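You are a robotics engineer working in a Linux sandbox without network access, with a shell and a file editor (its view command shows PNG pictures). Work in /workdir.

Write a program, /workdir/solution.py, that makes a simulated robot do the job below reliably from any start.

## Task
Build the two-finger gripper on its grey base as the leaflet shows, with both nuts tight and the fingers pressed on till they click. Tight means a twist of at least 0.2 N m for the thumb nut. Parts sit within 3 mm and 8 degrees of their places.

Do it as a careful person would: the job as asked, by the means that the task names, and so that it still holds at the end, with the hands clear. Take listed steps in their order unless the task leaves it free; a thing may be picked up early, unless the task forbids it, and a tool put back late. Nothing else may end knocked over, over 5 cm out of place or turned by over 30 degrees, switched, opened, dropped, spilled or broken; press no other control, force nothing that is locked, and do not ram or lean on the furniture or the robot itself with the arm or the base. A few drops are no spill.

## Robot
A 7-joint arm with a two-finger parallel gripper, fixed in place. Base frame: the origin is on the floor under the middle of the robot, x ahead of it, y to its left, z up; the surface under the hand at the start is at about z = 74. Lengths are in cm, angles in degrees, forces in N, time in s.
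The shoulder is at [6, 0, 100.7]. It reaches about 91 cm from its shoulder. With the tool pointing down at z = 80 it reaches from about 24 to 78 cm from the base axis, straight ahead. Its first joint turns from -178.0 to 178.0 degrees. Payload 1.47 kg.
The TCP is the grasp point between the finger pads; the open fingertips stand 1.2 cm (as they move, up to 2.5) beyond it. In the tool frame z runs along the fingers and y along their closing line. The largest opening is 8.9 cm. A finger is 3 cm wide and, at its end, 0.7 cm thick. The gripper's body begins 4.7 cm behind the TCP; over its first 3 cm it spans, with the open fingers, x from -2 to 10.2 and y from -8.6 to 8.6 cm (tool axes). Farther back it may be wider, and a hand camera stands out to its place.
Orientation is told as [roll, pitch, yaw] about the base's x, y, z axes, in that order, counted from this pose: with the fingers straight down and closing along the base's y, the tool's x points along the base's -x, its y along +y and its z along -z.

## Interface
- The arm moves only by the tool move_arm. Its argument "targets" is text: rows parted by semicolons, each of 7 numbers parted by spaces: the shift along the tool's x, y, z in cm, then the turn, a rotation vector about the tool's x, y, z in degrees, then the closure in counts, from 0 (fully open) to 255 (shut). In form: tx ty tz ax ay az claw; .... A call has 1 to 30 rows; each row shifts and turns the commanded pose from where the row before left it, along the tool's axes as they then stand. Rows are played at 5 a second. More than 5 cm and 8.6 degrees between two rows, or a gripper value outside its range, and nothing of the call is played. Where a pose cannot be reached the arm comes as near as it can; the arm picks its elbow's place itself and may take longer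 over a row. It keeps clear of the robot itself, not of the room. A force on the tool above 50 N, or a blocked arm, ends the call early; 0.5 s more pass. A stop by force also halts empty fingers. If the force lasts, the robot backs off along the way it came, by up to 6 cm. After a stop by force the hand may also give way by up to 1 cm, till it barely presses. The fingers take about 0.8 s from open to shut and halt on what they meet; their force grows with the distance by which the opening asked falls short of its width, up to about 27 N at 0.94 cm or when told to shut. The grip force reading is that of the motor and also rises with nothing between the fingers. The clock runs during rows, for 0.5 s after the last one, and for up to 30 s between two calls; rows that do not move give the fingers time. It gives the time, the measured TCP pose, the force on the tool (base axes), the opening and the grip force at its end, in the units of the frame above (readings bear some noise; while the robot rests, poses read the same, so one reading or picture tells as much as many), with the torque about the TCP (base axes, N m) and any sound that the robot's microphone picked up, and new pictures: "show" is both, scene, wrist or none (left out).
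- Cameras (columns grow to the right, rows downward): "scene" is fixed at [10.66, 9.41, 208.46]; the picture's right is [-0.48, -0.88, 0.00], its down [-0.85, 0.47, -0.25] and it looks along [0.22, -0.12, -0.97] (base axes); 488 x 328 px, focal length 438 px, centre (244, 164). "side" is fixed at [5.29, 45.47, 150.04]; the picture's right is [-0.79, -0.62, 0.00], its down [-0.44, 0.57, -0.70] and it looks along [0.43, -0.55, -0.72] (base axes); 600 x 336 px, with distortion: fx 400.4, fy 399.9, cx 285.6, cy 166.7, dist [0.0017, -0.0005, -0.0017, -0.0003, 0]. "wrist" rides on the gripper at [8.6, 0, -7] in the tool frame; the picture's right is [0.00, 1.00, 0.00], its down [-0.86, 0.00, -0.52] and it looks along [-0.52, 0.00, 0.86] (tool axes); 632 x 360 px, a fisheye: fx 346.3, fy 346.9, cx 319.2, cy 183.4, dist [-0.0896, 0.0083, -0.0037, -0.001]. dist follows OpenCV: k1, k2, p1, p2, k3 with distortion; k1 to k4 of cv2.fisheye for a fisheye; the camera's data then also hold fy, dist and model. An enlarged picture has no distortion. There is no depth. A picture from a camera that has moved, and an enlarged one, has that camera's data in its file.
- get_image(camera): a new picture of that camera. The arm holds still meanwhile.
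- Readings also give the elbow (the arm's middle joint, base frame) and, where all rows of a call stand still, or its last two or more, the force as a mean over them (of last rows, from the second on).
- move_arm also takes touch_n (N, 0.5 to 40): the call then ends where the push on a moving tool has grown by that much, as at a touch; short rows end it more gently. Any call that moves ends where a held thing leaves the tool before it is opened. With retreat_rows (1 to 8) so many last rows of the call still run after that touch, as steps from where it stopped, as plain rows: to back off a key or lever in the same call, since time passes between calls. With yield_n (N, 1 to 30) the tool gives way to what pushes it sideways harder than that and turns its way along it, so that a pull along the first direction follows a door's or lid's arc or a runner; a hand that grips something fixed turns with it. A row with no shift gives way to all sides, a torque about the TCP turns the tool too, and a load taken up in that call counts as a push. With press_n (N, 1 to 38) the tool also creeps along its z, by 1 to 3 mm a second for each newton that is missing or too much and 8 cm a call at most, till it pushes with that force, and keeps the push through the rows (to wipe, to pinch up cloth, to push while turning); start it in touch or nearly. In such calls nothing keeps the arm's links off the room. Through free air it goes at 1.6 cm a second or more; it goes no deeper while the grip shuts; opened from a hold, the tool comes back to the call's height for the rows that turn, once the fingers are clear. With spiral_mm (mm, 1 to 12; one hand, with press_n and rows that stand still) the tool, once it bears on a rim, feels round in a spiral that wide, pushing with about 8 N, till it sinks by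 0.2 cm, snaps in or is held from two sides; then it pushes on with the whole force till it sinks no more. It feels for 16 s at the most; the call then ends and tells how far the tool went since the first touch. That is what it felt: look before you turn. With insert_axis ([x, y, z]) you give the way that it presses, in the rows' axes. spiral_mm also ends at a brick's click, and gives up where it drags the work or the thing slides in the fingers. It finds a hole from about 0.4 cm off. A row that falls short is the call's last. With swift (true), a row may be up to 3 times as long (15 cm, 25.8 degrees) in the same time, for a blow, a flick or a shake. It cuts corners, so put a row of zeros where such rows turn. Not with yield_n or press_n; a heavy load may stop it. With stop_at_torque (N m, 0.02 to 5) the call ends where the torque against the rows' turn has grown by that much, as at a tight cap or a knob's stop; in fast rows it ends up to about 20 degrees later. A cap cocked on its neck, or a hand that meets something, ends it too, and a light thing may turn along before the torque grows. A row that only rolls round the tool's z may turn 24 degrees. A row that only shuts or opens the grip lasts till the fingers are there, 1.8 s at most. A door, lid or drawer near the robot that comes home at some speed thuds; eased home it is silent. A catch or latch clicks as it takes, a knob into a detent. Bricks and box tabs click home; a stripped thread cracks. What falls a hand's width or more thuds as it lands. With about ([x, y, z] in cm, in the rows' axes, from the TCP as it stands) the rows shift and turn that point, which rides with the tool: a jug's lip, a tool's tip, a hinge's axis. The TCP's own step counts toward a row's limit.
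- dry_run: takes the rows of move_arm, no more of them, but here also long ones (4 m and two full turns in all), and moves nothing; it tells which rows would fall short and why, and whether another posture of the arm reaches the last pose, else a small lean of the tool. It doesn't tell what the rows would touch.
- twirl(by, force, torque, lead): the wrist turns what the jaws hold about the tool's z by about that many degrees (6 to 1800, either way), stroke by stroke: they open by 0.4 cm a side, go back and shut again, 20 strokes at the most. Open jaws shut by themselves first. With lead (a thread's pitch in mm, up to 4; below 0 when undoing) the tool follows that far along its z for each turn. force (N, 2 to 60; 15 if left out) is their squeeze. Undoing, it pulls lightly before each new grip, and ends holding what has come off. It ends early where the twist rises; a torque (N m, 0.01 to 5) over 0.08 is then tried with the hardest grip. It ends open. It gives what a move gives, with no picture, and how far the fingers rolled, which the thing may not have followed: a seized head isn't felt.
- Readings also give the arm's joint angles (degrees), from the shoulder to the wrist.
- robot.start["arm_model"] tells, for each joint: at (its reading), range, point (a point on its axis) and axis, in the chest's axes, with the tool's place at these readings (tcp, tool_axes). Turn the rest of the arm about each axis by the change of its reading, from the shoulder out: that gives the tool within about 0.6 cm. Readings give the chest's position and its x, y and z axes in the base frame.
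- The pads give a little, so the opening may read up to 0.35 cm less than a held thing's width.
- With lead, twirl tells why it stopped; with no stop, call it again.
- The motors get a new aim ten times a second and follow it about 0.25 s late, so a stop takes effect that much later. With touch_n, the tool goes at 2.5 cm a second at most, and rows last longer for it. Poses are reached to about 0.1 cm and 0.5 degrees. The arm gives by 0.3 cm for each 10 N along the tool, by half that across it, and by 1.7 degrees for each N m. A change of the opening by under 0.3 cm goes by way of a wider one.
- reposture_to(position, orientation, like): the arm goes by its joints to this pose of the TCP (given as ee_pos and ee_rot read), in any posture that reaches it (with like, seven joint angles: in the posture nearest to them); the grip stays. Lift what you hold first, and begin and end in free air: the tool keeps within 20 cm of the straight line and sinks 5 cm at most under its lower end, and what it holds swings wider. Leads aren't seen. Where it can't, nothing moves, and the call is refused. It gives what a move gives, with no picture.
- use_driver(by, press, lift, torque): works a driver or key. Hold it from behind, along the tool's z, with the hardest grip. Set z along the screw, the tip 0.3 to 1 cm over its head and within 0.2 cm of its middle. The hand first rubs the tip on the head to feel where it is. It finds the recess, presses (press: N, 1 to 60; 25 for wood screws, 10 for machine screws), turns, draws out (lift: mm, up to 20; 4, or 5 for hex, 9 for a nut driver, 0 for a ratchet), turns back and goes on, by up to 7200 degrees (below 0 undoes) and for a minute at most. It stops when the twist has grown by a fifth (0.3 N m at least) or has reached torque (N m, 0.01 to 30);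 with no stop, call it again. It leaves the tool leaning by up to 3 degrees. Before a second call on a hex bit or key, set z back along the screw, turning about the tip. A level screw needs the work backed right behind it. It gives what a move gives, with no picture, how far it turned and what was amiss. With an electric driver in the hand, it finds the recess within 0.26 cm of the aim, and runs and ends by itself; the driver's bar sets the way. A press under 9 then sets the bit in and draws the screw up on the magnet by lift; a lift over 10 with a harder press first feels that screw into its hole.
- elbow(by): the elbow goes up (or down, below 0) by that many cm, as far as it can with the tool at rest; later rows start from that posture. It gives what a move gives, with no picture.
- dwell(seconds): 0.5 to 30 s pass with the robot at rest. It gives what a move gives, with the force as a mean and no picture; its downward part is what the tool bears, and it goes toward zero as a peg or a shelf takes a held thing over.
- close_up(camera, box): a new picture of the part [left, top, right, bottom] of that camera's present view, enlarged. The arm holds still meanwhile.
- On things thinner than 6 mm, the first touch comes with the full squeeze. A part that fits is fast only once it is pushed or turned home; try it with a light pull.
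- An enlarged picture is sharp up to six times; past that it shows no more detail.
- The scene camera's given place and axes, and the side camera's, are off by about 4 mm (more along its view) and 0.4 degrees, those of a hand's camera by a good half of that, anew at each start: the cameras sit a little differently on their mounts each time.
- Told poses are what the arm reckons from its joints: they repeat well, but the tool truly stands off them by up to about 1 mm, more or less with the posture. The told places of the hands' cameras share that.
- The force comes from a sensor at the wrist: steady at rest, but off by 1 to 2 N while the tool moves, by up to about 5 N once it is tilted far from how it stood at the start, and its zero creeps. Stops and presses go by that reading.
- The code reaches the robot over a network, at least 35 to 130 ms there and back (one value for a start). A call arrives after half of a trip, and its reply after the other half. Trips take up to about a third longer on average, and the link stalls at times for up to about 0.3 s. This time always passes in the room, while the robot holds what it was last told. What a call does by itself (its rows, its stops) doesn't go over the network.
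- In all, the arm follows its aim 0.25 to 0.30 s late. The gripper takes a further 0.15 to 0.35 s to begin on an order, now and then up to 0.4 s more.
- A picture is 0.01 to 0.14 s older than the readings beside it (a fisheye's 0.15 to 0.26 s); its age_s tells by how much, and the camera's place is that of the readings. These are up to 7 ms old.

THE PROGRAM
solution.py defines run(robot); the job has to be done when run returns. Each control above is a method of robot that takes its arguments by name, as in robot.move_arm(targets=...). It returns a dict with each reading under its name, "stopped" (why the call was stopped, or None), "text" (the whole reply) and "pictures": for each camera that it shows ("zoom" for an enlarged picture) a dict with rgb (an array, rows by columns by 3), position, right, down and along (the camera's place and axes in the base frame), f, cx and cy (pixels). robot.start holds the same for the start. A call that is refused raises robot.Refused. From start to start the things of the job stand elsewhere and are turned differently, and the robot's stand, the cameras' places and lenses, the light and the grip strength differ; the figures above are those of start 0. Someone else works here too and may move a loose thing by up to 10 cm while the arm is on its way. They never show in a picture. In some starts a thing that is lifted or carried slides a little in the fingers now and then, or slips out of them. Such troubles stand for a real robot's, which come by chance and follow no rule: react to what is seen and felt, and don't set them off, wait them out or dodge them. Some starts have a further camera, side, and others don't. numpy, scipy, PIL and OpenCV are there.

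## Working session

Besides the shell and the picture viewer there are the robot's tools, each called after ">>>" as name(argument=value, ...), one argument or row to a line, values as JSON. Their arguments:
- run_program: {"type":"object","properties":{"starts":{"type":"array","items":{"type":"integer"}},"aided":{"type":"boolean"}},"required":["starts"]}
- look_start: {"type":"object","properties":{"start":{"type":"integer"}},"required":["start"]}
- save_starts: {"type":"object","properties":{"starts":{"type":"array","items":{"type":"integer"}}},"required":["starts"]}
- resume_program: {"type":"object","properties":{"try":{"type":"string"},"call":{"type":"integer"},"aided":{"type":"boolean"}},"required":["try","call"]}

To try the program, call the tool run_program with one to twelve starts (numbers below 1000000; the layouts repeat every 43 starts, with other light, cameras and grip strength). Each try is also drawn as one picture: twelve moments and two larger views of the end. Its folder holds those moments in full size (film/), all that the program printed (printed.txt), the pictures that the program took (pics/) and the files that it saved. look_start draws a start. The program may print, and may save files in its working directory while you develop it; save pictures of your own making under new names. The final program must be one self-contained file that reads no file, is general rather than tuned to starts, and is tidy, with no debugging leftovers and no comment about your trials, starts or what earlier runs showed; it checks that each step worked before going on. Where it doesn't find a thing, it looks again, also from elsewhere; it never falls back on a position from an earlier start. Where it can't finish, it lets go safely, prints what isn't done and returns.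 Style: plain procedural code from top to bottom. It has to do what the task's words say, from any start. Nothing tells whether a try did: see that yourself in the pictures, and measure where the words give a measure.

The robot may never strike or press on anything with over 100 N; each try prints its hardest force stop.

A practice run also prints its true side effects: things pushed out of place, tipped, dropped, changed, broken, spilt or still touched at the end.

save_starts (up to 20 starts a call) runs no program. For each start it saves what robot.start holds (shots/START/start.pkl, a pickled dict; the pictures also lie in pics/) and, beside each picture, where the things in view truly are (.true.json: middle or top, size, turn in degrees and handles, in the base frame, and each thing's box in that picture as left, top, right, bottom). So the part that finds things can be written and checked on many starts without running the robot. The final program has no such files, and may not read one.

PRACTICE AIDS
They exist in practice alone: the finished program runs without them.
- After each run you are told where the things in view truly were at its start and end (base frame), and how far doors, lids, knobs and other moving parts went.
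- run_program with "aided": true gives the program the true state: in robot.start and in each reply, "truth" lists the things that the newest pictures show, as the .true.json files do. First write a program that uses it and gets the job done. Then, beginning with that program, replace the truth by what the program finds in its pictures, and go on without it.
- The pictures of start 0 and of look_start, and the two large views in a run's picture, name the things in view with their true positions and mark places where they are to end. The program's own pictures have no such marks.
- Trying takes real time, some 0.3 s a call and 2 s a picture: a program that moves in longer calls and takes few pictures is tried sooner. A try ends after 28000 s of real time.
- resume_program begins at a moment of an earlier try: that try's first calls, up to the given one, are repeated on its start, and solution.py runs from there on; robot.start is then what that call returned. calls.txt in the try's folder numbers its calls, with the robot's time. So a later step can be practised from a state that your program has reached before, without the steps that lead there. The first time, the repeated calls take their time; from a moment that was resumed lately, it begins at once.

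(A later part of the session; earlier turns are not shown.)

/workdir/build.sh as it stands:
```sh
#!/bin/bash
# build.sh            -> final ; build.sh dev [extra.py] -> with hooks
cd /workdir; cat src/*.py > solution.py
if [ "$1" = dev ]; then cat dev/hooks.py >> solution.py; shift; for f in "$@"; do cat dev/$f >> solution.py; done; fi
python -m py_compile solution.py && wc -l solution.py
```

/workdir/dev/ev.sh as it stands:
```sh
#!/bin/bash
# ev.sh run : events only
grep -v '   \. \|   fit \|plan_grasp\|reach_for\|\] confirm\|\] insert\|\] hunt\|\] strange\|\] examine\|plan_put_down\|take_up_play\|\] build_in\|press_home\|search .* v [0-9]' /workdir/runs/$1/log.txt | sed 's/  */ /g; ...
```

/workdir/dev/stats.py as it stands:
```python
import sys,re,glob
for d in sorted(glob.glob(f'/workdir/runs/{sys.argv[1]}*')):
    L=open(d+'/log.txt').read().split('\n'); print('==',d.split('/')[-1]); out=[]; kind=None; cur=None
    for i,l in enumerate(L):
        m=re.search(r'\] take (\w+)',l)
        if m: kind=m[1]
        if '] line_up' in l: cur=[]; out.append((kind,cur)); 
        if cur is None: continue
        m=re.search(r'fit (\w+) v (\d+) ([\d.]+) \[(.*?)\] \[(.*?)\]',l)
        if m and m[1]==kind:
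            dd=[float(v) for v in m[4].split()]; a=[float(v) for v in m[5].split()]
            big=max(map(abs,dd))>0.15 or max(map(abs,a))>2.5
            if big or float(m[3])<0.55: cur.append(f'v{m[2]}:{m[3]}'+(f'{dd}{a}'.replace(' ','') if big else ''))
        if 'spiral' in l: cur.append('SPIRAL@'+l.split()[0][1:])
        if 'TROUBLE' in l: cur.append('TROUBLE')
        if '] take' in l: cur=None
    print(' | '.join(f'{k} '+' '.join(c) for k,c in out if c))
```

View /workdir/runs/030_start105/film.png

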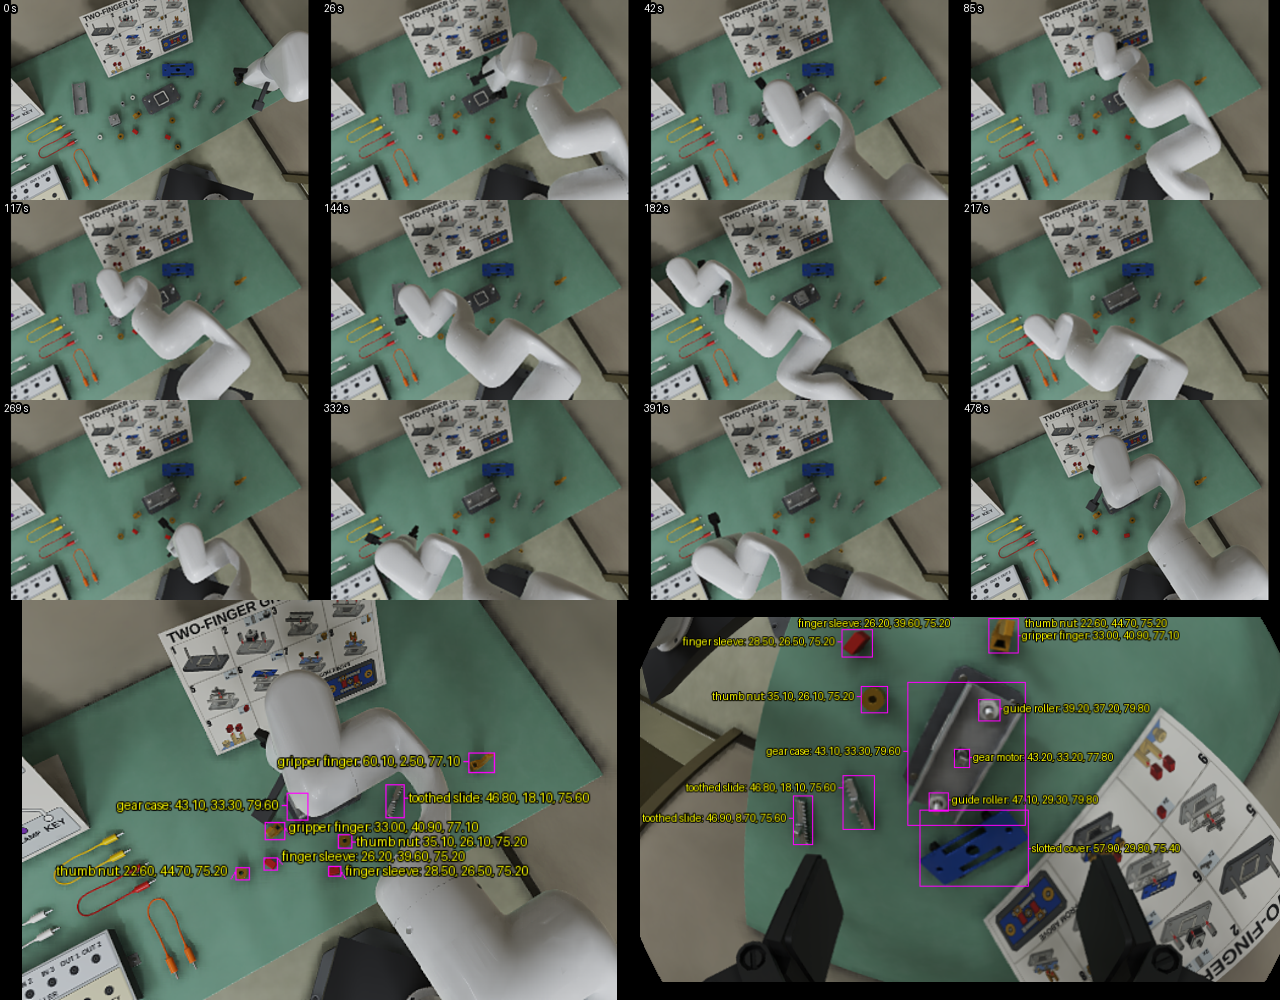

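```bash
cd /workdir; dev/ev.sh 030_start99 | grep -v detour | grep -A16 TROUBLE | head -24; for d in runs/030_*; do echo $(basename $d) $(grep -c 'spiral' $d/log.txt) $(tail -1 $d/log.txt); done; python dev/stats.py 030 2>&1 | tail -30
```

```text
[90] TROUBLE the fingers meet something on the way to the motor
[90] TRUTH spacer [-5.61 0.03 2.89] yaw 106.9 tilt 0
[90] TRUTH spacer [5.7 0.01 2.89] yaw 120.9 tilt 0
[91] find_again motor
[101] -> [[-1.0, 9.0], [16.0, 25.0], [20.0, 32.0]]
[110] search motor tilt 0 3 views [0.73, 0.73, 0.73, 0.1] [-1.6 9.7 2.8]
[110] -> examine 0.73 [-1.6 9.7 2.8] tilt 0 v32
[110] TRUTH spacer [-5.61 0.03 2.89] yaw 106.9 tilt 0
[110] TRUTH spacer [5.7 0.01 2.89] yaw 120.9 tilt 0
[110] take motor
[110] -> -1.59 9.66 4.03 | 0.0 0.0 -62.0 4.22 [0. 0. 1.6] True p0 r0 stretch 57.1 danger 0
[113] -> -1.59 9.70 4.01 | 0.0 0.0 -61.8 4.22 [0. 0. 1.6] True p0 r0 stretch 57.1 danger 0
[117] line_up 0 0
[129] TRUTH motor [0.12 0.11 3.89] yaw 179.9 tilt 0
[129] take case
[129] -> -16.93 11.12 2.51 | -0.0 -0.0 -132.0 5.66 [0. 0. 0.4] True p0 r0 stretch 58.8 danger 0
[132] -> -16.95 11.14 2.50 | -0.0 -0.0 -131.9 5.66 [0. 0. 0.4] True p0 r0 stretch 58.9 danger 0
030_start100 2 [468 t946] END rss 330 cpu 52
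030_start102 1 [575 t1191] END rss 423 cpu 78
030_start104 4 [481 t1030] END rss 316 cpu 53
030_start105 1 [284 t478] END rss 456 cpu 84
030_start89 4 [500 t1017] END rss 412 cpu 84
030_start97 1 [494 t1020] END rss 332 cpu 53
030_start98 4 [514 t1059] END rss 414 cpu 64
030_start99 5 [532 t1068] END rss 315 cpu 59
== 030_start100
finger SPIRAL@389 | finger v77:0.81[-0.21,-0.0,0.05][-0.2,0.2,-0.5] v77:0.81[-0.18,0.01,0.02][-0.1,-0.1,-0.4] | sleeve SPIRAL@429
== 030_start102
spacer v24:0.77[-0.28,-0.01,0.07][-0.7,-0.5,0.0] v24:0.76[-0.25,-0.02,0.03][-0.3,-0.5,0.0] | case v34:0.64[0.01,0.04,0.43][0.1,-0.8,0.3] v34:0.55[0.12,-0.14,-0.18][-0.4,-0.2,0.2] | roller v45:0.81[-0.21,-0.04,0.08][-0.2,-0.5,0.0] v45:0.81[-0.18,-0.04,0.05][-0.0,-0.3,0.0] | nut v72:0.82[-0.22,-0.04,0.06][-0.1,0.2,0.0] v72:0.82[-0.2,-0.04,0.04][-0.1,0.2,0.0] | finger v84:0.76[-0.31,0.02,0.08][1.0,1.1,0.5] v84:0.77[-0.22,-0.02,-0.01][0.3,0.4,0.2] SPIRAL@460 | sleeve TROUBLE | sleeve v107:0.90[-0.16,-0.03,0.03][-0.1,-0.3,0.2]
== 030_start104
spacer v20:0.73[-0.31,-0.11,0.1][-0.2,-0.2,-0.0] v20:0.74[-0.28,-0.11,0.07][-0.2,-0.3,0.0] | case v33:0.66[-0.19,-0.04,0.09][0.1,-0.7,0.3] v33:0.66[-0.19,-0.04,0.08][0.0,-0.7,0.3] | roller v37:0.77[-0.2,-0.09,0.08][0.1,-0.3,0.0] v37:0.77[-0.17,-0.09,0.05][0.1,-0.1,0.0] | pinion v45:0.70[-0.17,-0.07,-0.05][0.3,-0.8,0.4] v45:0.69[-0.18,-0.07,-0.04][0.1,-0.7,0.3] SPIRAL@165 | slide v50:0.68[-0.18,-0.05,-0.03][-0.4,-0.3,-0.5] v50:0.68[-0.18,-0.06,-0.03][-0.2,-0.3,-0.4] | slide v54:0.78[-0.18,-0.08,-0.04][-0.5,-0.1,-0.2] v54:0.79[-0.18,-0.08,-0.04][-0.3,-0.1,-0.1] | nut v62:0.79[-0.27,-0.04,0.11][-0.4,0.1,-0.0] v62:0.80[-0.25,-0.04,0.1][-0.3,0.1,-0.0] | finger v72:0.81[-0.29,-0.04,0.03][0.4,0.3,0.7] v72:0.81[-0.25,-0.05,-0.01][0.1,0.0,0.6] SPIRAL@392 | finger v78:0.81[-0.28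,-0.09,-0.02][0.2,-0.3,0.3] v78:0.82[-0.26,-0.09,-0.03][0.1,-0.4,0.2] SPIRAL@413 | sleeve v84:0.87[-0.28,-0.06,0.01][0.2,-0.4,0.5] v84:0.87[-0.27,-0.06,-0.01][0.1,-0.4,0.4] SPIRAL@434
== 030_start105
motor SPIRAL@99 | case v33:0.60[0.17,0.01,0.05][0.2,-0.8,-0.1] v33:0.60[0.17,0.01,0.05][0.1,-0.8,-0.1] | pinion TROUBLE v48:0.15[0.06,-0.03,-0.31][-0.2,2.0,0.7] v48:0.09 v48:0.09 v48:0.07[-0.01,-0.2,0.03][0.4,-0.2,0.4] v62:0.13[0.06,-0.02,-0.29][1.3,0.8,0.7] v62:0.10 v62:0.07[-0.17,-0.01,0.15][-0.5,-1.0,-0.8] v62:0.08[-0.05,0.04,0.22][-0.4,0.5,0.0] v79:0.09[-0.18,-0.02,-0.09][0.9,0.2,0.7] v79:0.10[-0.03,-0.02,-0.16][-0.7,-0.3,2.0] v79:0.07 v79:0.08 TROUBLE
== 030_start89
roller v45:0.72[-0.27,-0.06,0.15][-0.1,-0.8,0.0] v45:0.72[-0.22,-0.06,0.09][0.0,-0.4,0.0] | roller v50:0.47 v50:0.48 | slide v58:0.55[-0.16,-0.07,-0.0][0.3,-0.5,0.0] v58:0.54 | cover SPIRAL@244 | nut v71:0.71[-0.2,-0.1,0.02][0.5,-0.2,-0.0] v71:0.71[-0.19,-0.1,0.01][0.3,-0.2,-0.0] | finger SPIRAL@441 | sleeve SPIRAL@462 | sleeve SPIRAL@483
== 030_start97
spacer v20:0.76[-0.18,-0.03,0.12][0.1,-0.6,-0.0] | roller v36:0.66[-0.27,-0.06,0.09][-0.1,-0.1,0.0] v36:0.65[-0.23,-0.07,0.04][0.0,0.1,-0.0] SPIRAL@131 | pinion v45:0.71[-0.2,-0.05,-0.03][0.1,-0.3,-0.2] v45:0.71[-0.19,-0.05,-0.04][0.1,-0.2,-0.3]
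== 030_start98
spacer v24:0.65[-0.16,0.08,0.15][-0.1,-0.3,-0.0] | case SPIRAL@115 v33:0.50[-0.01,0.03,0.25][0.2,-0.1,0.3] v33:0.49[-0.0,0.03,0.23][0.1,0.0,0.3] | roller v37:0.50 v37:0.49 | roller v41:0.72[-0.18,0.07,0.18][-0.3,-0.8,0.0] | pinion SPIRAL@166 | finger v77:0.78[0.2,-0.07,0.26][0.2,-0.2,0.4] v77:0.63[0.18,-0.08,0.18][0.2,1.6,-0.4] | sleeve TROUBLE | sleeve v91:0.74[0.11,0.06,-0.19][0.6,0.8,-0.6] SPIRAL@460 v92:0.86[-0.19,0.02,0.15][0.8,-1.1,1.1] v92:0.85[-0.17,0.02,0.13][0.3,-1.1,0.7] | sleeve SPIRAL@497
== 030_start99
motor SPIRAL@124 | roller SPIRAL@159 | finger SPIRAL@439 | finger v88:0.85[0.17,-0.04,-0.09][0.2,-0.2,0.3] SPIRAL@461 | sleeve SPIRAL@484
```

```bash
cd /workdir; sed -i 's/^SEED=1;/SEED=2;/' dev/x7.py; ./build.sh dev x7.py; timeout 300 python dev/mock.py 4 0.02 | tail -2
```

```text
1881 solution.py
The gripper is built.
built 16 calls 779 53 s
```

>>> run_program(
  starts=[87,88,90,91,92,93,94,96],
  aided=true,
)

```text
start 87: the program ran to its end; ended at 1661 s after 868 calls; force stops 0; side effects: grip finger1 on the floor; picture: runs/031_start87/film.png
truly, at the start (base frame, cm): gear motor middle [55.1, 21.9, 76.8], turned 22.0 degrees; gear case middle [46.7, 49.5, 74.9], turned -43.0 degrees; brass pinion middle [41.1, 41.4, 75.1], turned -3.0 degrees; slotted cover middle [68.5, 26.6, 75.4], turned -25.0 degrees; spacer tube middle [18.1, 47.4, 75.8], turned 45.0 degrees; guide roller middle [42.9, 16.1, 74.6], turned 171.0 degrees; toothed slide middle [56.9, 3.4, 75.6], turned 114.0 degrees; finger sleeve middle [39.8, 32.3, 75.2], turned -74.0 degrees; spacer tube middle [38.1, 35.9, 75.8], turned 60.0 degrees; guide roller middle [46.9, 26.2, 74.6], turned 46.0 degrees; toothed slide middle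 [60.3, 38.4, 75.6], turned 71.0 degrees; finger sleeve middle [38.1, 25.8, 75.2], turned -12.0 degrees; thumb nut middle [30.9, 37.7, 75.2], turned 2.0 degrees; gripper finger middle [35.2, 20.4, 77.1], turned -3.0 degrees; thumb nut middle [47.9, 20.8, 75.2], turned -122.0 degrees; gripper finger middle [74.3, 8.1, 77.1], turned 76.0 degrees
truly, at the end (base frame, cm): gear motor middle [50.2, 33.3, 77.8], turned 45.0 degrees; gear case middle [50.2, 33.2, 79.5], turned 135.0 degrees; brass pinion middle [50.2, 33.3, 80.3], turned 135.0 degrees; slotted cover middle [50.2, 33.2, 80.6], turned -45.0 degrees; spacer tube middle [54.2, 29.3, 76.8], turned -68.0 degrees; guide roller middle [54.2, 29.3, 79.8], turned 101.0 degrees; toothed slide middle [49.9, 31.2, 80.8], turned 135.0 degrees; finger sleeve middle [39.8, 32.3, 75.2], turned -74.0 degrees; spacer tube middle [46.2, 37.2, 76.8], turned 90.0 degrees; guide roller middle [46.2, 37.2, 79.7], turned -118.0 degrees; toothed slide middle [50.5, 35.4, 80.7], turned -45.0 degrees; finger sleeve middle [38.1, 25.8, 75.2], turned -12.0 degrees; thumb nut middle [46.2, 37.2, 82.0], turned -113.0 degrees; gripper finger middle [35.2, 20.4, 77.1], turned -3.0 degrees; thumb nut middle [54.2, 29.3, 82.0], turned -114.0 degrees; gripper finger middle [53.4, -11.1, 0.9], turned -92.0 degrees
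Trying again: the roller is no longer where it was.
Trying again: dropped roller.
Trying again: dropped pinion.
Trying again: dropped slide.
Trying again: the slide has slipped out of the fingers.
Trying again: dropped nut.
Trying again: the nut is no longer where it was.
Trying again: the nut is no longer where it was.
Trying again: dropped nut.
Trying again: dropped finger.
Stopped: a finger is nowhere to be seen. Not done: finger, sleeve.

start 88: the program ran to its end; ended at 1626 s after 786 calls; force stops 0; side effects: none; picture: runs/031_start88/film.png
truly, at the start (base frame, cm): gear motor middle [53.4, 63.9, 76.8], turned 131.0 degrees; gear case middle [31.8, 67.4, 74.9], turned -149.0 degrees; brass pinion middle [44.5, 36.4, 75.1], turned 17.0 degrees; slotted cover middle [68.7, 42.6, 75.4], turned -39.0 degrees; spacer tube middle [38.8, 53.9, 75.8], turned 58.0 degrees; guide roller middle [64.0, 22.4, 74.6], turned 6.0 degrees; toothed slide middle [49.7, 31.0, 75.6], turned 98.0 degrees; finger sleeve middle [34.6, 51.6, 75.2], turned -20.0 degrees; spacer tube middle [27.1, 56.0, 75.8], turned -42.0 degrees; guide roller middle [13.6, 58.1, 74.6], turned 127.0 degrees; toothed slide middle [38.3, 33.2, 75.6], turned -56.0 degrees; finger sleeve middle [30.0, 46.1, 75.2], turned -70.0 degrees; thumb nut middle [43.0, 42.6, 75.2], turned 7.0 degrees; gripper finger middle [73.0, 16.7, 77.1], turned -135.0 degrees; thumb nut middle [37.8, 62.4, 75.2], turned 75.0 degrees; gripper finger middle [17.6, 51.0, 77.1], turned 32.0 degrees
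truly, at the end (base frame, cm): gear motor middle [50.2, 47.4, 77.8], turned 45.0 degrees; gear case middle [50.2, 47.4, 79.5], turned -45.0 degrees; brass pinion middle [50.2, 47.4, 80.3], turned 135.0 degrees; slotted cover middle [50.2, 47.4, 80.6], turned 135.0 degrees; spacer tube middle [54.2, 43.4, 76.8], turned -17.0 degrees; guide roller middle [46.3, 51.4, 79.8], turned 126.0 degrees; toothed slide middle [49.9, 45.3, 80.7], turned 135.0 degrees; finger sleeve middle [51.5, 46.1, 86.4], turned 135.0 degrees; spacer tube middle [46.2, 51.4, 76.8], turned 18.0 degrees; guide roller middle [54.2, 43.5, 79.7], turned -63.0 degrees; toothed slide middle [50.5, 49.5, 80.8], turned -46.0 degrees; finger sleeve middle [49.0, 48.7, 86.4], turned -45.0 degrees; thumb nut middle [54.2, 43.4, 82.0], turned 77.0 degrees; gripper finger middle [50.9, 45.5, 84.1], turned 134.0 degrees; thumb nut middle [46.2, 51.3, 82.0], turned -148.0 degrees; gripper finger middle [49.6, 49.3, 84.1], turned -45.0 degrees
Trying again: dropped motor.
Trying again: the motor has slipped out of the fingers.
Trying again: the roller has slipped out of the fingers.
Trying again: dropped cover.
Trying again: dropped nut.
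Trying again: dropped finger.
Trying again: dropped finger.
The gripper is built.

start 90: the program ran to its end; ended at 2082 s after 1101 calls; force stops 0; side effects: none; picture: runs/031_start90/film.png
truly, at the start (base frame, cm): gear motor middle [52.4, 48.7, 76.8], turned -72.0 degrees; gear case middle [32.7, 61.5, 74.9], turned -143.0 degrees; brass pinion middle [65.3, 9.3, 75.1], turned -156.0 degrees; slotted cover middle [73.3, 29.4, 75.4], turned -79.0 degrees; spacer tube middle [35.3, 37.5, 75.8], turned -15.0 degrees; guide roller middle [33.0, 40.8, 74.6], turned 34.0 degrees; toothed slide middle [64.1, 22.1, 75.6], turned 72.0 degrees; finger sleeve middle [40.6, 25.2, 75.2], turned -29.0 degrees; spacer tube middle [27.3, 44.8, 75.8], turned -124.0 degrees; guide roller middle [16.8, 46.6, 74.6], turned -165.0 degrees; toothed slide middle [47.2, 16.3, 75.6], turned -168.0 degrees; finger sleeve middle [35.4, 25.6, 75.2], turned -23.0 degrees; thumb nut middle [39.8, 54.5, 75.2], turned 99.0 degrees; gripper finger middle [54.6, 19.2, 77.1], turned 68.0 degrees; thumb nut middle [43.0, 44.5, 75.2], turned -31.0 degrees; gripper finger middle [61.4, 41.0, 77.1], turned -48.0 degrees
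truly, at the end (base frame, cm): gear motor middle [53.8, 36.8, 77.8], turned -135.0 degrees; gear case middle [53.8, 36.8, 79.5], turned 135.0 degrees; brass pinion middle [53.8, 36.8, 80.3], turned 45.0 degrees; slotted cover middle [53.8, 36.7, 80.6], turned 135.0 degrees; spacer tube middle [49.8, 40.8, 76.8], turned 15.0 degrees; guide roller middle [49.8, 40.7, 79.7], turned 107.0 degrees; toothed slide middle [54.1, 38.9, 80.7], turned -45.0 degrees; finger sleeve middle [52.5, 38.1, 86.4], turned -45.0 degrees; spacer tube middle [57.7, 32.8, 76.8], turned 132.0 degrees; guide roller middle [57.7, 32.8, 79.8], turned 76.0 degrees; toothed slide middle [53.4, 34.6, 80.8], turned 135.0 degrees; finger sleeve middle [55.0, 35.5, 86.4], turned -45.0 degrees; thumb nut middle [49.8, 40.7, 82.0], turned -37.0 degrees; gripper finger middle [54.3, 34.8, 84.1], turned 136.0 degrees; thumb nut middle [57.7, 32.8, 82.0], turned 157.0 degrees; gripper finger middle [53.2, 38.7, 84.1], turned -45.0 degrees
Trying again: the motor is no longer where it was.
Trying again: dropped pinion.
Trying again: dropped slide.
Trying again: dropped nut.
Trying again: the nut is no longer where it was.
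Trying again: dropped nut.
Trying again: the nut is no longer where it was.
Trying again: dropped finger.
Trying again: the finger has slipped out of the fingers.
Trying again: the finger has slipped out of the fingers.
Trying again: dropped finger.
Trying again: the finger is no longer where it was.
Trying again: the finger has slipped out of the fingers.
The gripper is built.

start 91: the program ran to its end; ended at 1825 s after 918 calls; force stops 0; side effects: none; picture: runs/031_start91/film.png
truly, at the start (base frame, cm): gear motor middle [66.5, 29.3, 76.8], turned -149.0 degrees; gear case middle [47.0, 48.6, 74.9], turned 99.0 degrees; brass pinion middle [50.7, 9.4, 75.1], turned 74.0 degrees; slotted cover middle [76.2, 17.2, 75.4], turned -17.0 degrees; spacer tube middle [33.4, 44.6, 75.8], turned 14.0 degrees; guide roller middle [58.0, 15.7, 74.6], turned 155.0 degrees; toothed slide middle [63.8, -0.6, 75.6], turned -170.0 degrees; finger sleeve middle [49.3, 23.7, 75.2], turned -38.0 degrees; spacer tube middle [33.4, 58.3, 75.8], turned -148.0 degrees; guide roller middle [44.9, 20.8, 74.6], turned -88.0 degrees; toothed slide middle [52.7, 15.0, 75.6], turned -34.0 degrees; finger sleeve middle [33.5, 23.6, 75.2], turned -35.0 degrees; thumb nut middle [41.3, 12.5, 75.2], turned 120.0 degrees; gripper finger middle [41.6, 32.0, 77.1], turned -61.0 degrees; thumb nut middle [21.6, 36.2, 75.2], turned 73.0 degrees; gripper finger middle [63.0, 7.8, 77.1], turned 135.0 degrees
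truly, at the end (base frame, cm): gear motor middle [53.7, 29.7, 77.8], turned 136.0 degrees; gear case middle [53.7, 29.7, 79.5], turned 135.0 degrees; brass pinion middle [53.7, 29.7, 80.3], turned 50.0 degrees; slotted cover middle [53.7, 29.7, 80.6], turned -45.0 degrees; spacer tube middle [57.7, 25.7, 76.8], turned -90.0 degrees; guide roller middle [57.7, 25.7, 79.8], turned 66.0 degrees; toothed slide middle [53.5, 27.5, 80.8], turned 136.0 degrees; finger sleeve middle [55.0, 28.4, 86.4], turned 135.0 degrees; spacer tube middle [49.8, 33.7, 76.8], turned -72.0 degrees; guide roller middle [49.8, 33.6, 79.7], turned 28.0 degrees; toothed slide middle [54.0, 31.8, 80.7], turned -46.0 degrees; finger sleeve middle [52.4, 31.0, 86.4], turned -45.0 degrees; thumb nut middle [57.7, 25.7, 82.0], turned 28.0 degrees; gripper finger middle [54.4, 27.7, 84.1], turned 137.0 degrees; thumb nut middle [49.8, 33.7, 82.0], turned 73.0 degrees; gripper finger middle [53.1, 31.7, 84.1], turned -43.0 degrees
Trying again: dropped case.
Trying again: dropped roller.
Trying again: dropped nut.
Trying again: dropped finger.
Trying again: the finger is no longer where it was.
Trying again: dropped finger.
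The gripper is built.

start 92: the program ran to its end; ended at 1766 s after 868 calls; force stops 0; side effects: none; picture: runs/031_start92/film.png
truly, at the start (base frame, cm): gear motor middle [43.5, 35.5, 76.8], turned 39.0 degrees; gear case middle [45.5, 56.1, 74.9], turned -49.0 degrees; brass pinion middle [59.3, 34.1, 75.1], turned 142.0 degrees; slotted cover middle [65.9, 38.0, 75.4], turned -55.0 degrees; spacer tube middle [18.5, 42.8, 75.8], turned -53.0 degrees; guide roller middle [56.8, 48.5, 74.6], turned 23.0 degrees; toothed slide middle [70.0, 18.9, 75.6], turned -175.0 degrees; finger sleeve middle [39.3, 28.0, 75.2], turned -42.0 degrees; spacer tube middle [39.7, 65.9, 75.8], turned 140.0 degrees; guide roller middle [32.9, 72.5, 74.6], turned -55.0 degrees; toothed slide middle [38.4, 23.4, 75.6], turned 130.0 degrees; finger sleeve middle [26.9, 41.9, 75.2], turned -40.0 degrees; thumb nut middle [33.9, 60.9, 75.2], turned 158.0 degrees; gripper finger middle [29.2, 47.4, 77.1], turned 66.0 degrees; thumb nut middle [35.2, 48.5, 75.2], turned 84.0 degrees; gripper finger middle [48.2, 24.3, 77.1], turned 95.0 degrees
truly, at the end (base frame, cm): gear motor middle [46.7, 43.9, 77.8], turned 135.0 degrees; gear case middle [46.7, 43.8, 79.5], turned -45.0 degrees; brass pinion middle [46.6, 43.9, 80.3], turned -135.0 degrees; slotted cover middle [46.7, 43.8, 80.6], turned 135.0 degrees; spacer tube middle [50.7, 39.9, 76.8], turned 46.0 degrees; guide roller middle [42.7, 47.8, 79.8], turned 158.0 degrees; toothed slide middle [46.9, 46.1, 80.8], turned -45.0 degrees; finger sleeve middle [47.9, 42.6, 86.4], turned -44.0 degrees; spacer tube middle [42.7, 47.8, 76.8], turned 164.0 degrees; guide roller middle [50.6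, 39.9, 79.7], turned -173.0 degrees; toothed slide middle [46.3, 41.8, 80.7], turned 134.0 degrees; finger sleeve middle [45.4, 45.2, 86.4], turned -45.0 degrees; thumb nut middle [42.7, 47.8, 82.0], turned -153.0 degrees; gripper finger middle [47.3, 41.9, 84.1], turned 134.0 degrees; thumb nut middle [50.6, 39.9, 82.0], turned 167.0 degrees; gripper finger middle [46.1, 45.9, 84.1], turned -42.0 degrees
Trying again: dropped spacer.
Trying again: the spacer is no longer where it was.
Trying again: dropped nut.
Trying again: dropped sleeve.
Trying again: dropped sleeve.
Trying again: the sleeve is no longer where it was.
The gripper is built.

start 93: the program ran to its end; ended at 1605 s after 787 calls; force stops 0; side effects: none; picture: runs/031_start93/film.png
truly, at the start (base frame, cm): gear motor middle [27.1, 46.4, 76.8], turned 44.0 degrees; gear case middle [35.9, 59.3, 74.9], turned -10.0 degrees; brass pinion middle [51.6, 9.3, 75.1], turned -6.0 degrees; slotted cover middle [58.9, 28.4, 75.4], turned -67.0 degrees; spacer tube middle [8.3, 55.3, 75.8], turned 118.0 degrees; guide roller middle [53.4, 38.4, 74.6], turned 58.0 degrees; toothed slide middle [47.9, 51.1, 75.6], turned -75.0 degrees; finger sleeve middle [36.5, 22.6, 75.2], turned -31.0 degrees; spacer tube middle [17.2, 46.6, 75.8], turned 161.0 degrees; guide roller middle [32.1, 41.2, 74.6], turned 160.0 degrees; toothed slide middle [38.2, 31.7, 75.6], turned 126.0 degrees; finger sleeve middle [24.0, 29.8, 75.2], turned -54.0 degrees; thumb nut middle [21.0, 35.0, 75.2], turned -7.0 degrees; gripper finger middle [31.4, 27.5, 77.1], turned -141.0 degrees; thumb nut middle [10.3, 43.6, 75.2], turned 75.0 degrees; gripper finger middle [52.6, 43.9, 77.1], turned -19.0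 degrees
truly, at the end (base frame, cm): gear motor middle [43.1, 40.3, 77.8], turned -135.0 degrees; gear case middle [43.1, 40.3, 79.5], turned 135.0 degrees; brass pinion middle [43.1, 40.3, 80.3], turned 137.0 degrees; slotted cover middle [43.1, 40.3, 80.6], turned -45.0 degrees; spacer tube middle [47.1, 36.3, 76.8], turned 13.0 degrees; guide roller middle [47.1, 36.3, 79.8], turned -126.0 degrees; toothed slide middle [43.4, 42.4, 80.7], turned -45.0 degrees; finger sleeve middle [44.4, 39.0, 86.4], turned 135.0 degrees; spacer tube middle [39.1, 44.3, 76.8], turned -138.0 degrees; guide roller middle [39.2, 44.2, 79.7], turned 101.0 degrees; toothed slide middle [42.9, 38.2, 80.8], turned 135.0 degrees; finger sleeve middle [41.7, 41.7, 86.4], turned 134.0 degrees; thumb nut middle [47.1, 36.3, 82.0], turned -108.0 degrees; gripper finger middle [42.4, 42.3, 84.1], turned -48.0 degrees; thumb nut middle [39.2, 44.3, 82.0], turned 66.0 degrees; gripper finger middle [43.8, 38.3, 84.1], turned 136.0 degrees
Trying again: dropped motor.
Trying again: the arm doesn't get there.
Trying again: dropped roller.
Trying again: dropped slide.
Trying again: dropped nut.
Trying again: dropped sleeve.
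The gripper is built.

start 94: the program ran to its end; ended at 2000 s after 970 calls; force stops 0; side effects: none; picture: runs/031_start94/film.png
truly, at the start (base frame, cm): gear motor middle [53.6, 53.6, 76.8], turned 129.0 degrees; gear case middle [40.3, 59.9, 74.9], turned -101.0 degrees; brass pinion middle [24.2, 42.7, 75.1], turned -129.0 degrees; slotted cover middle [65.8, 31.9, 75.4], turned -54.0 degrees; spacer tube middle [58.1, 48.6, 75.8], turned 171.0 degrees; guide roller middle [14.6, 53.0, 74.6], turned -119.0 degrees; toothed slide middle [40.6, 28.5, 75.6], turned -2.0 degrees; finger sleeve middle [36.2, 39.4, 75.2], turned -8.0 degrees; spacer tube middle [25.8, 35.5, 75.8], turned -169.0 degrees; guide roller middle [57.7, 43.1, 74.6], turned -132.0 degrees; toothed slide middle [62.2, 13.7, 75.6], turned 30.0 degrees; finger sleeve middle [26.7, 46.8, 75.2], turned -28.0 degrees; thumb nut middle [28.1, 54.2, 75.2], turned -156.0 degrees; gripper finger middle [53.8, 32.9, 77.1], turned 115.0 degrees; thumb nut middle [32.9, 74.7, 75.2], turned 90.0 degrees; gripper finger middle [47.1, 14.2, 77.1], turned -111.0 degrees
truly, at the end (base frame, cm): gear motor middle [46.6, 43.9, 77.8], turned -135.0 degrees; gear case middle [46.7, 43.8, 79.5], turned -45.0 degrees; brass pinion middle [46.6, 43.9, 80.3], turned -42.0 degrees; slotted cover middle [46.7, 43.9, 80.6], turned -45.0 degrees; spacer tube middle [42.7, 47.8, 76.8], turned -174.0 degrees; guide roller middle [42.7, 47.8, 79.8], turned 172.0 degrees; toothed slide middle [46.4, 41.7, 80.8], turned 134.0 degrees; finger sleeve middle [47.9, 42.6, 86.4], turned 135.0 degrees; spacer tube middle [50.6, 39.9, 76.8], turned -111.0 degrees; guide roller middle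 [50.6, 39.9, 79.7], turned 79.0 degrees; toothed slide middle [46.9, 46.0, 80.8], turned -46.0 degrees; finger sleeve middle [45.4, 45.1, 86.4], turned -45.0 degrees; thumb nut middle [42.7, 47.8, 82.0], turned -135.0 degrees; gripper finger middle [47.3, 41.9, 84.1], turned 136.0 degrees; thumb nut middle [50.6, 39.9, 82.0], turned -62.0 degrees; gripper finger middle [46.0, 45.8, 84.1], turned -43.0 degrees
Trying again: dropped spacer.
Trying again: dropped motor.
Trying again: dropped roller.
Trying again: the roller is no longer where it was.
Trying again: dropped pinion.
Trying again: dropped slide.
Trying again: dropped cover.
Trying again: dropped nut.
Trying again: the nut is no longer where it was.
Trying again: dropped sleeve.
The gripper is built.

start 96: the program ran to its end; ended at 1630 s after 865 calls; force stops 0; side effects: none; picture: runs/031_start96/film.png
truly, at the start (base frame, cm): gear motor middle [51.1, 22.0, 76.8], turned -161.0 degrees; gear case middle [36.7, 45.4, 74.9], turned -85.0 degrees; brass pinion middle [82.1, 29.4, 75.1], turned 118.0 degrees; slotted cover middle [77.3, 20.4, 75.4], turned -48.0 degrees; spacer tube middle [45.0, 50.3, 75.8], turned 40.0 degrees; guide roller middle [29.3, 55.2, 74.6], turned 131.0 degrees; toothed slide middle [61.1, 13.9, 75.6], turned -146.0 degrees; finger sleeve middle [43.3, 28.0, 75.2], turned -50.0 degrees; spacer tube middle [46.5, 31.5, 75.8], turned 170.0 degrees; guide roller middle [39.8, 25.2, 74.6], turned -31.0 degrees; toothed slide middle [72.8, 5.7, 75.6], turned 48.0 degrees; finger sleeve middle [36.5, 31.6, 75.2], turned -50.0 degrees; thumb nut middle [59.1, 21.3, 75.2], turned -144.0 degrees; gripper finger middle [68.9, 39.6, 77.1], turned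 83.0 degrees; thumb nut middle [44.9, 18.5, 75.2], turned 27.0 degrees; gripper finger middle [54.3, 16.2, 77.1], turned 174.0 degrees
truly, at the end (base frame, cm): gear motor middle [57.3, 33.2, 77.8], turned 46.0 degrees; gear case middle [57.2, 33.2, 79.5], turned 135.0 degrees; brass pinion middle [57.3, 33.2, 80.3], turned 48.0 degrees; slotted cover middle [57.3, 33.2, 80.6], turned -45.0 degrees; spacer tube middle [61.3, 29.2, 76.8], turned -50.0 degrees; guide roller middle [53.3, 37.2, 79.7], turned 33.0 degrees; toothed slide middle [57.0, 31.1, 80.8], turned 134.0 degrees; finger sleeve middle [58.5, 32.0, 86.4], turned -45.0 degrees; spacer tube middle [53.3, 37.2, 76.8], turned 132.0 degrees; guide roller middle [61.2, 29.3, 79.8], turned -122.0 degrees; toothed slide middle [57.5, 35.4, 80.7], turned -46.0 degrees; finger sleeve middle [56.0, 34.5, 86.4], turned -44.0 degrees; thumb nut middle [53.3, 37.2, 82.0], turned -2.0 degrees; gripper finger middle [56.6, 35.2, 84.1], turned -43.0 degrees; thumb nut middle [61.2, 29.3, 82.0], turned -22.0 degrees; gripper finger middle [57.9, 31.3, 84.1], turned 137.0 degrees
Trying again: dropped spacer.
Trying again: the roller has slipped out of the fingers.
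Trying again: the roller has slipped out of the fingers.
Trying again: dropped nut.
Trying again: dropped finger.
Trying again: dropped sleeve.
Trying again: dropped sleeve.
The gripper is built.
```

```bash
cd /workdir; W=110 dev/ev.sh 031_start90 | grep -v 'detour\|search\|-> hunt\|inspect\|None' | awk '/DROP nut/{f=1} f' | grep -v 'TRUTH.*\[8[01]\.' | head -150
```

```text
[351] DROP nut way [-7. 1.9 11.9]
[353] TROUBLE dropped nut
[353] TRUTH nut [-31.34 13.37 1.27] yaw 34.7 tilt 180
[353] TRUTH nut [-13.09 -1.91 1.27] yaw 13.7 tilt 0
[354] find_again nut
[364] -> []
[391] -> examine 0.21 [2.6 7.8 1.6] tilt 172 v101
[415] -> [[-31.0, 13.0], [-44.0, 10.0]]
[426] -> examine 0.71 [-31.3 13.2 1.2] tilt 180 v112
[426] TRUTH nut [-31.34 13.37 1.27] yaw 34.7 tilt 180
[426] TRUTH nut [-13.09 -1.91 1.27] yaw 13.7 tilt 0
[426] take nut
[426] -> -13.14 -2.03 3.57 | 0.0 0.0 -0.3 2.55 [0. 0. 1.] True p0 r0 stretch 50.2 danger 0
[429] -> -13.17 -2.07 3.57 | 0.0 0.0 -0.3 2.55 [0. 0. 1.] True p0 r0 stretch 50.1 danger 0
[433] line_up 1 0
[441] TRUTH nut [-31.28 13.33 1.27] yaw 34.8 tilt 180
[441] tighten 1
[505] TRUTH nut [-31.34 13.23 1.27] yaw 35.0 tilt 180
[505] take nut
[505] -> -31.03 11.96 2.66 | 39.0 50.9 -67.6 2.55 [0. 0. 1.8] False p60 r0 stretch 53.3 danger 0
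[509] -> -30.95 11.64 2.66 | 39.0 50.9 -67.6 2.55 [0. 0. 1.8] False p60 r0 stretch 53.0 danger 0
[514] put_down
[514] -> -26.79 0.80 3.01 | -26.3 -11.8 -129.5 p-23 r-0 part tilt 97 -> 90 danger 0
[521] take nut
[521] -> -28.37 -0.98 3.01 | 9.3 -20.7 47.7 2.55 [0. 0. 1.8] False p-22 r0 stretch 50.7 danger 0
[525] TROUBLE the nut is no longer where it was
[525] TRUTH nut [-27.24 0.5 1.27] yaw -49.0 tilt 70
[526] find_again nut
[536] -> [[-27.0, 0.0], [-44.0, 9.0], [-43.0, -16.0]]
[545] -> examine 0.62 [-27.3 0.4 1.1] tilt 71 v126
[545] TRUTH nut [-27.24 0.5 1.27] yaw -49.0 tilt 70
[545] take nut
[545] -> -28.16 -0.57 2.95 | 52.0 22.1 -125.6 2.55 [0. 0. 1.8] False p45 r0 stretch 49.7 danger 2
[548] -> -28.18 -0.55 2.95 | 52.0 22.1 -125.5 2.55 [0. 0. 1.8] False p45 r0 stretch 49.7 danger 2
[553] put_down
[553] -> -26.77 0.82 3.19 | -22.7 -10.2 -130.0 p-20 r0 part tilt 6 -> 0 danger 0
[560] take nut
[560] -> -27.50 0.00 3.53 | 0.0 0.0 -71.6 2.55 [0. 0. 1.] True p0 r0 stretch 55.2 danger 0
[563] -> -27.38 0.18 3.60 | 0.0 0.0 -75.0 2.55 [0. 0. 1.] True p0 r0 stretch 55.4 danger 0
[570] DROP nut way [-15.4 1. 12.7]
[572] TROUBLE dropped nut
[572] TRUTH nut [-21.51 2.41 1.27] yaw 28.0 tilt 180
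[573] find_again nut
[583] -> [[-21.0, 2.0]]
[592] -> examine 0.75 [-21.5 2.2 1.1] tilt 180 v136
[592] TRUTH nut [-21.51 2.41 1.27] yaw 28.0 tilt 180
[592] take nut
[592] -> -21.19 1.07 2.66 | 39.0 50.9 -67.6 2.55 [0. 0. 1.8] False p60 r0 stretch 41.2 danger 0
[596] -> -21.19 1.00 2.66 | 39.0 50.9 -67.6 2.55 [0. 0. 1.8] False p60 r0 stretch 41.2 danger 0
[601] put_down
[601] -> -23.47 2.79 2.95 | -2.3 -15.4 -16.5 p-16 r0 part tilt 104 -> 90 danger 0
[609] take nut
[609] -> -21.61 2.24 3.20 | 31.2 -4.6 160.6 2.55 [0. 0. 1.8] False p-22 r0 stretch 51.9 danger 2
[613] TROUBLE the nut is no longer where it was
[613] TRUTH nut [-23.28 3.33 1.27] yaw 59.0 tilt 71
[614] find_again nut
[624] -> [[-23.0, 3.0], [-44.0, 9.0], [-43.0, -9.0]]
[633] -> examine 0.68 [-23.3 3.2 1.2] tilt 71 v145
[633] TRUTH nut [-23.28 3.33 1.27] yaw 59.0 tilt 71
[633] take nut
[633] -> -22.01 2.89 2.95 | 5.1 44.8 -12.2 2.55 [0. 0. 1.8] False p45 r0 stretch 51.6 danger 0
[636] -> -22.40 2.92 2.95 | 5.2 44.8 -12.6 2.55 [0. 0. 1.8] False p45 r0 stretch 51.5 danger 0
[641] put_down
[641] -> -23.70 2.86 2.90 | -2.9 -19.8 -16.4 p-20 r-0 part tilt 6 -> 0 danger 0
[648] take nut
[648] -> -22.50 2.50 3.53 | 0.0 0.0 -76.6 2.55 [0. 0. 1.] True p0 r0 stretch 56.3 danger 0
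[651] -> -22.77 2.51 3.56 | 0.0 0.0 -75.0 2.55 [0. 0. 1.] True p0 r0 stretch 56.3 danger 0
[655] line_up 0 0
[663] tighten 0
[728] take finger
[728] -> 13.79 -11.64 4.37 | 0.0 0.0 -67.2 1.61 [ 0. -1. 1.8] True p0 r0 stretch 45.1 danger 0
[731] -> 13.75 -11.56 4.46 | 0.0 0.0 -66.7 1.61 [ 0. -1. 1.8] True p0 r0 stretch 45.2 danger 0
[737] DROP finger aloft [-1. 4.6 14.3]
[739] TROUBLE dropped finger
[739] TRUTH finger [-3.59 11.7 0.97] yaw 150.9 tilt 90
[739] TRUTH finger [2.41 8.51 3.17] yaw -3.1 tilt 0
[740] find_again finger
[750] -> [[-4.0, 11.0]]
[759] -> examine 0.75 [-3.6 11.6 0.8] tilt 91 v160
[759] TRUTH finger [-3.59 11.7 0.97] yaw 150.9 tilt 90
[759] TRUTH finger [2.41 8.51 3.17] yaw -3.1 tilt 0
[759] take finger
[759] -> 2.38 7.85 4.41 | -0.0 -0.0 -92.8 0.8 [ 0. -0.6 1.8] True p0 r0 stretch 60.7 danger 2
[762] -> 2.33 7.85 4.42 | -0.0 -0.0 -93.4 0.8 [ 0. -0.6 1.8] True p0 r0 stretch 60.7 danger 2
[766] line_up 0 0
[779] TRUTH finger [-3.58 11.72 0.97] yaw 150.9 tilt 90
[779] take finger
[779] -> -3.39 13.79 2.94 | 15.5 9.2 -117.6 1.61 [ 0. -1. 3.2] False p15 r0 stretch 60.4 danger 2
[782] -> -3.36 13.78 2.94 | 15.5 9.2 -118.0 1.61 [ 0. -1. 3.2] False p15 r0 stretch 60.4 danger 2
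[786] put_down
[786] -> -19.70 1.22 2.95 | -0.8 7.1 8.8 p7 r-0 part tilt 97 -> 97 danger 0
[792] take finger
[792] -> -18.89 1.33 2.67 | 86.1 6.7 -149.1 1.61 [ 0. -1. 3.2] False p60 r0 stretch 59.7 danger 0
[796] -> -18.94 0.88 2.67 | 88.5 2.7 -153.2 1.61 [ 0. -1. 3.2] False p60 r0 stretch 61.2 danger 0
[801] put_down
[801] -> -19.61 2.01 4.81 | 9.5 -27.0 38.0 p-28 r0 part tilt 9 -> 0 danger 0
[804] TROUBLE the finger has slipped out of the fingers
[804] TRUTH finger [-17.79 14.93 0.97] yaw 102.9 tilt 90
[805] find_again finger
[815] -> [[-19.0, 15.0]]
[824] -> examine 0.68 [-17.8 14.8 0.8] tilt 90 v176
[824] TRUTH finger [-17.79 14.93 0.97] yaw 102.9 tilt 90
[824] take finger
[824] -> -19.76 13.26 3.80 | 10.1 12.7 -76.4 1.61 [0. 0.8 0.8] False p15 r0 stretch 60.1 danger 0
[829] -> -19.89 13.26 3.67 | 10.9 12.0 -76.4 1.61 [0. 0.8 0.8] False p15 r1 stretch 60.1 danger 0
[833] put_down
[833] -> -18.04 4.78 4.27 | -27.2 -4.9 155.6 p19 r-7 part tilt 97 -> 97 danger 0
[840] take finger
[840] -> -17.14 0.73 2.67 | 56.7 39.9 -98.2 1.61 [ 0. -1. 3.2] False p60 r0 stretch 40.4 danger 0
[843] -> -16.90 0.60 2.67 | 56.9 39.8 -98.5 1.61 [ 0. -1. 3.2] False p60 r0 stretch 40.3 danger 0
[848] put_down
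[848] -> -16.90 -3.02 4.77 | -19.4 -23.2 -78.3 p-28 r0 part tilt 9 -> 0 danger 0
[849] TROUBLE the finger has slipped out of the fingers
[849] TRUTH finger [-10.03 5.44 3.17] yaw 127.9 tilt 0
[850] find_again finger
[860] -> [[-10.0, 5.0]]
[869] -> examine 0.79 [-10.1 5.3 3.1] tilt 0 v186
[869] TRUTH finger [-10.03 5.44 3.17] yaw 127.9 tilt 0
[869] take finger
[869] -> -9.36 5.83 4.38 | 0.0 0.0 -51.7 1.61 [ 0. -1. 1.8] True p0 r0 stretch 57.9 danger 2
[873] -> -9.37 5.86 4.43 | 0.0 0.0 -51.8 1.61 [ 0. -1. 1.8] True p0 r0 stretch 57.9 danger 2
[880] DROP finger way [-3.1 4. 18.2]
[882] TROUBLE dropped finger
[882] TRUTH finger [-29.94 23.85 0.97] yaw 135.9 tilt 90
[883] find_again finger
[893] -> []
[911] -> examine 0.01 [-1.9 1. 13.2] tilt 178 v197
[935] -> [[-30.0, 23.0]]
[944] -> examine 0.73 [-29.9 23.6 0.8] tilt 91 v208
[944] TRUTH finger [-29.94 23.85 0.97] yaw 135.9 tilt 90
[944] take finger
[944] -> -31.21 21.66 3.85 | 17.4 42.7 -41.9 1.61 [0. 0.8 0.8] False p45 r0 stretch 64.4 danger 2
[948] -> -31.25 21.64 3.94 | 17.4 42.7 -41.9 1.61 [0. 0.8 0.8] False p45 r0 stretch 64.3 danger 2
[953] put_down
[953] -> -32.17 0.30 4.23 | 3.6 18.3 -70.0 p16 r-7 part tilt 97 -> 97 danger 0
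[959] take finger
[959] -> -27.49 -0.00 3.05 | -41.1 -7.9 -153.3 1.61 [ 0. -1. 3.2] False p-30 r0 stretch 57.2 danger 0
[963] TROUBLE the finger is no longer where it was
[963] TRUTH finger [-30.12 -0.19 0.97] yaw 108.9 tilt 90
[964] find_again finger
[974] -> [[-31.0, -1.0], [-44.0, 10.0]]
[983] -> examine 0.78 [-30.1 -0.3 0.8] tilt 90 v217
[983] TRUTH finger [-30.12 -0.19 0.97] yaw 108.9 tilt 90
[983] take finger
[983] -> -27.97 -0.56 3.02 | -30.8 -5.2 -158.2 1.61 [ 0. -1. 3.2] False p-22 r0 stretch 55.5 danger 0
[987] -> -28.90 -0.88 2.96 | -7.6 44.6 18.3 1.61 [ 0. -1. 3.2] False p45 r0 stretch 57.4 danger 0
[991] -> -28.69 -0.77 3.05 | -41.9 -6.9 -156.3 1.61 [ 0. -1. 3.2] False p-30 r0 stretch 55.9 danger 0
[998] put_down
[998] -> -28.21 -6.91 4.53 | 34.3 50.9 -61.8 p58 r-0 part tilt 4 -> 0 danger 0
[1006] take finger
```

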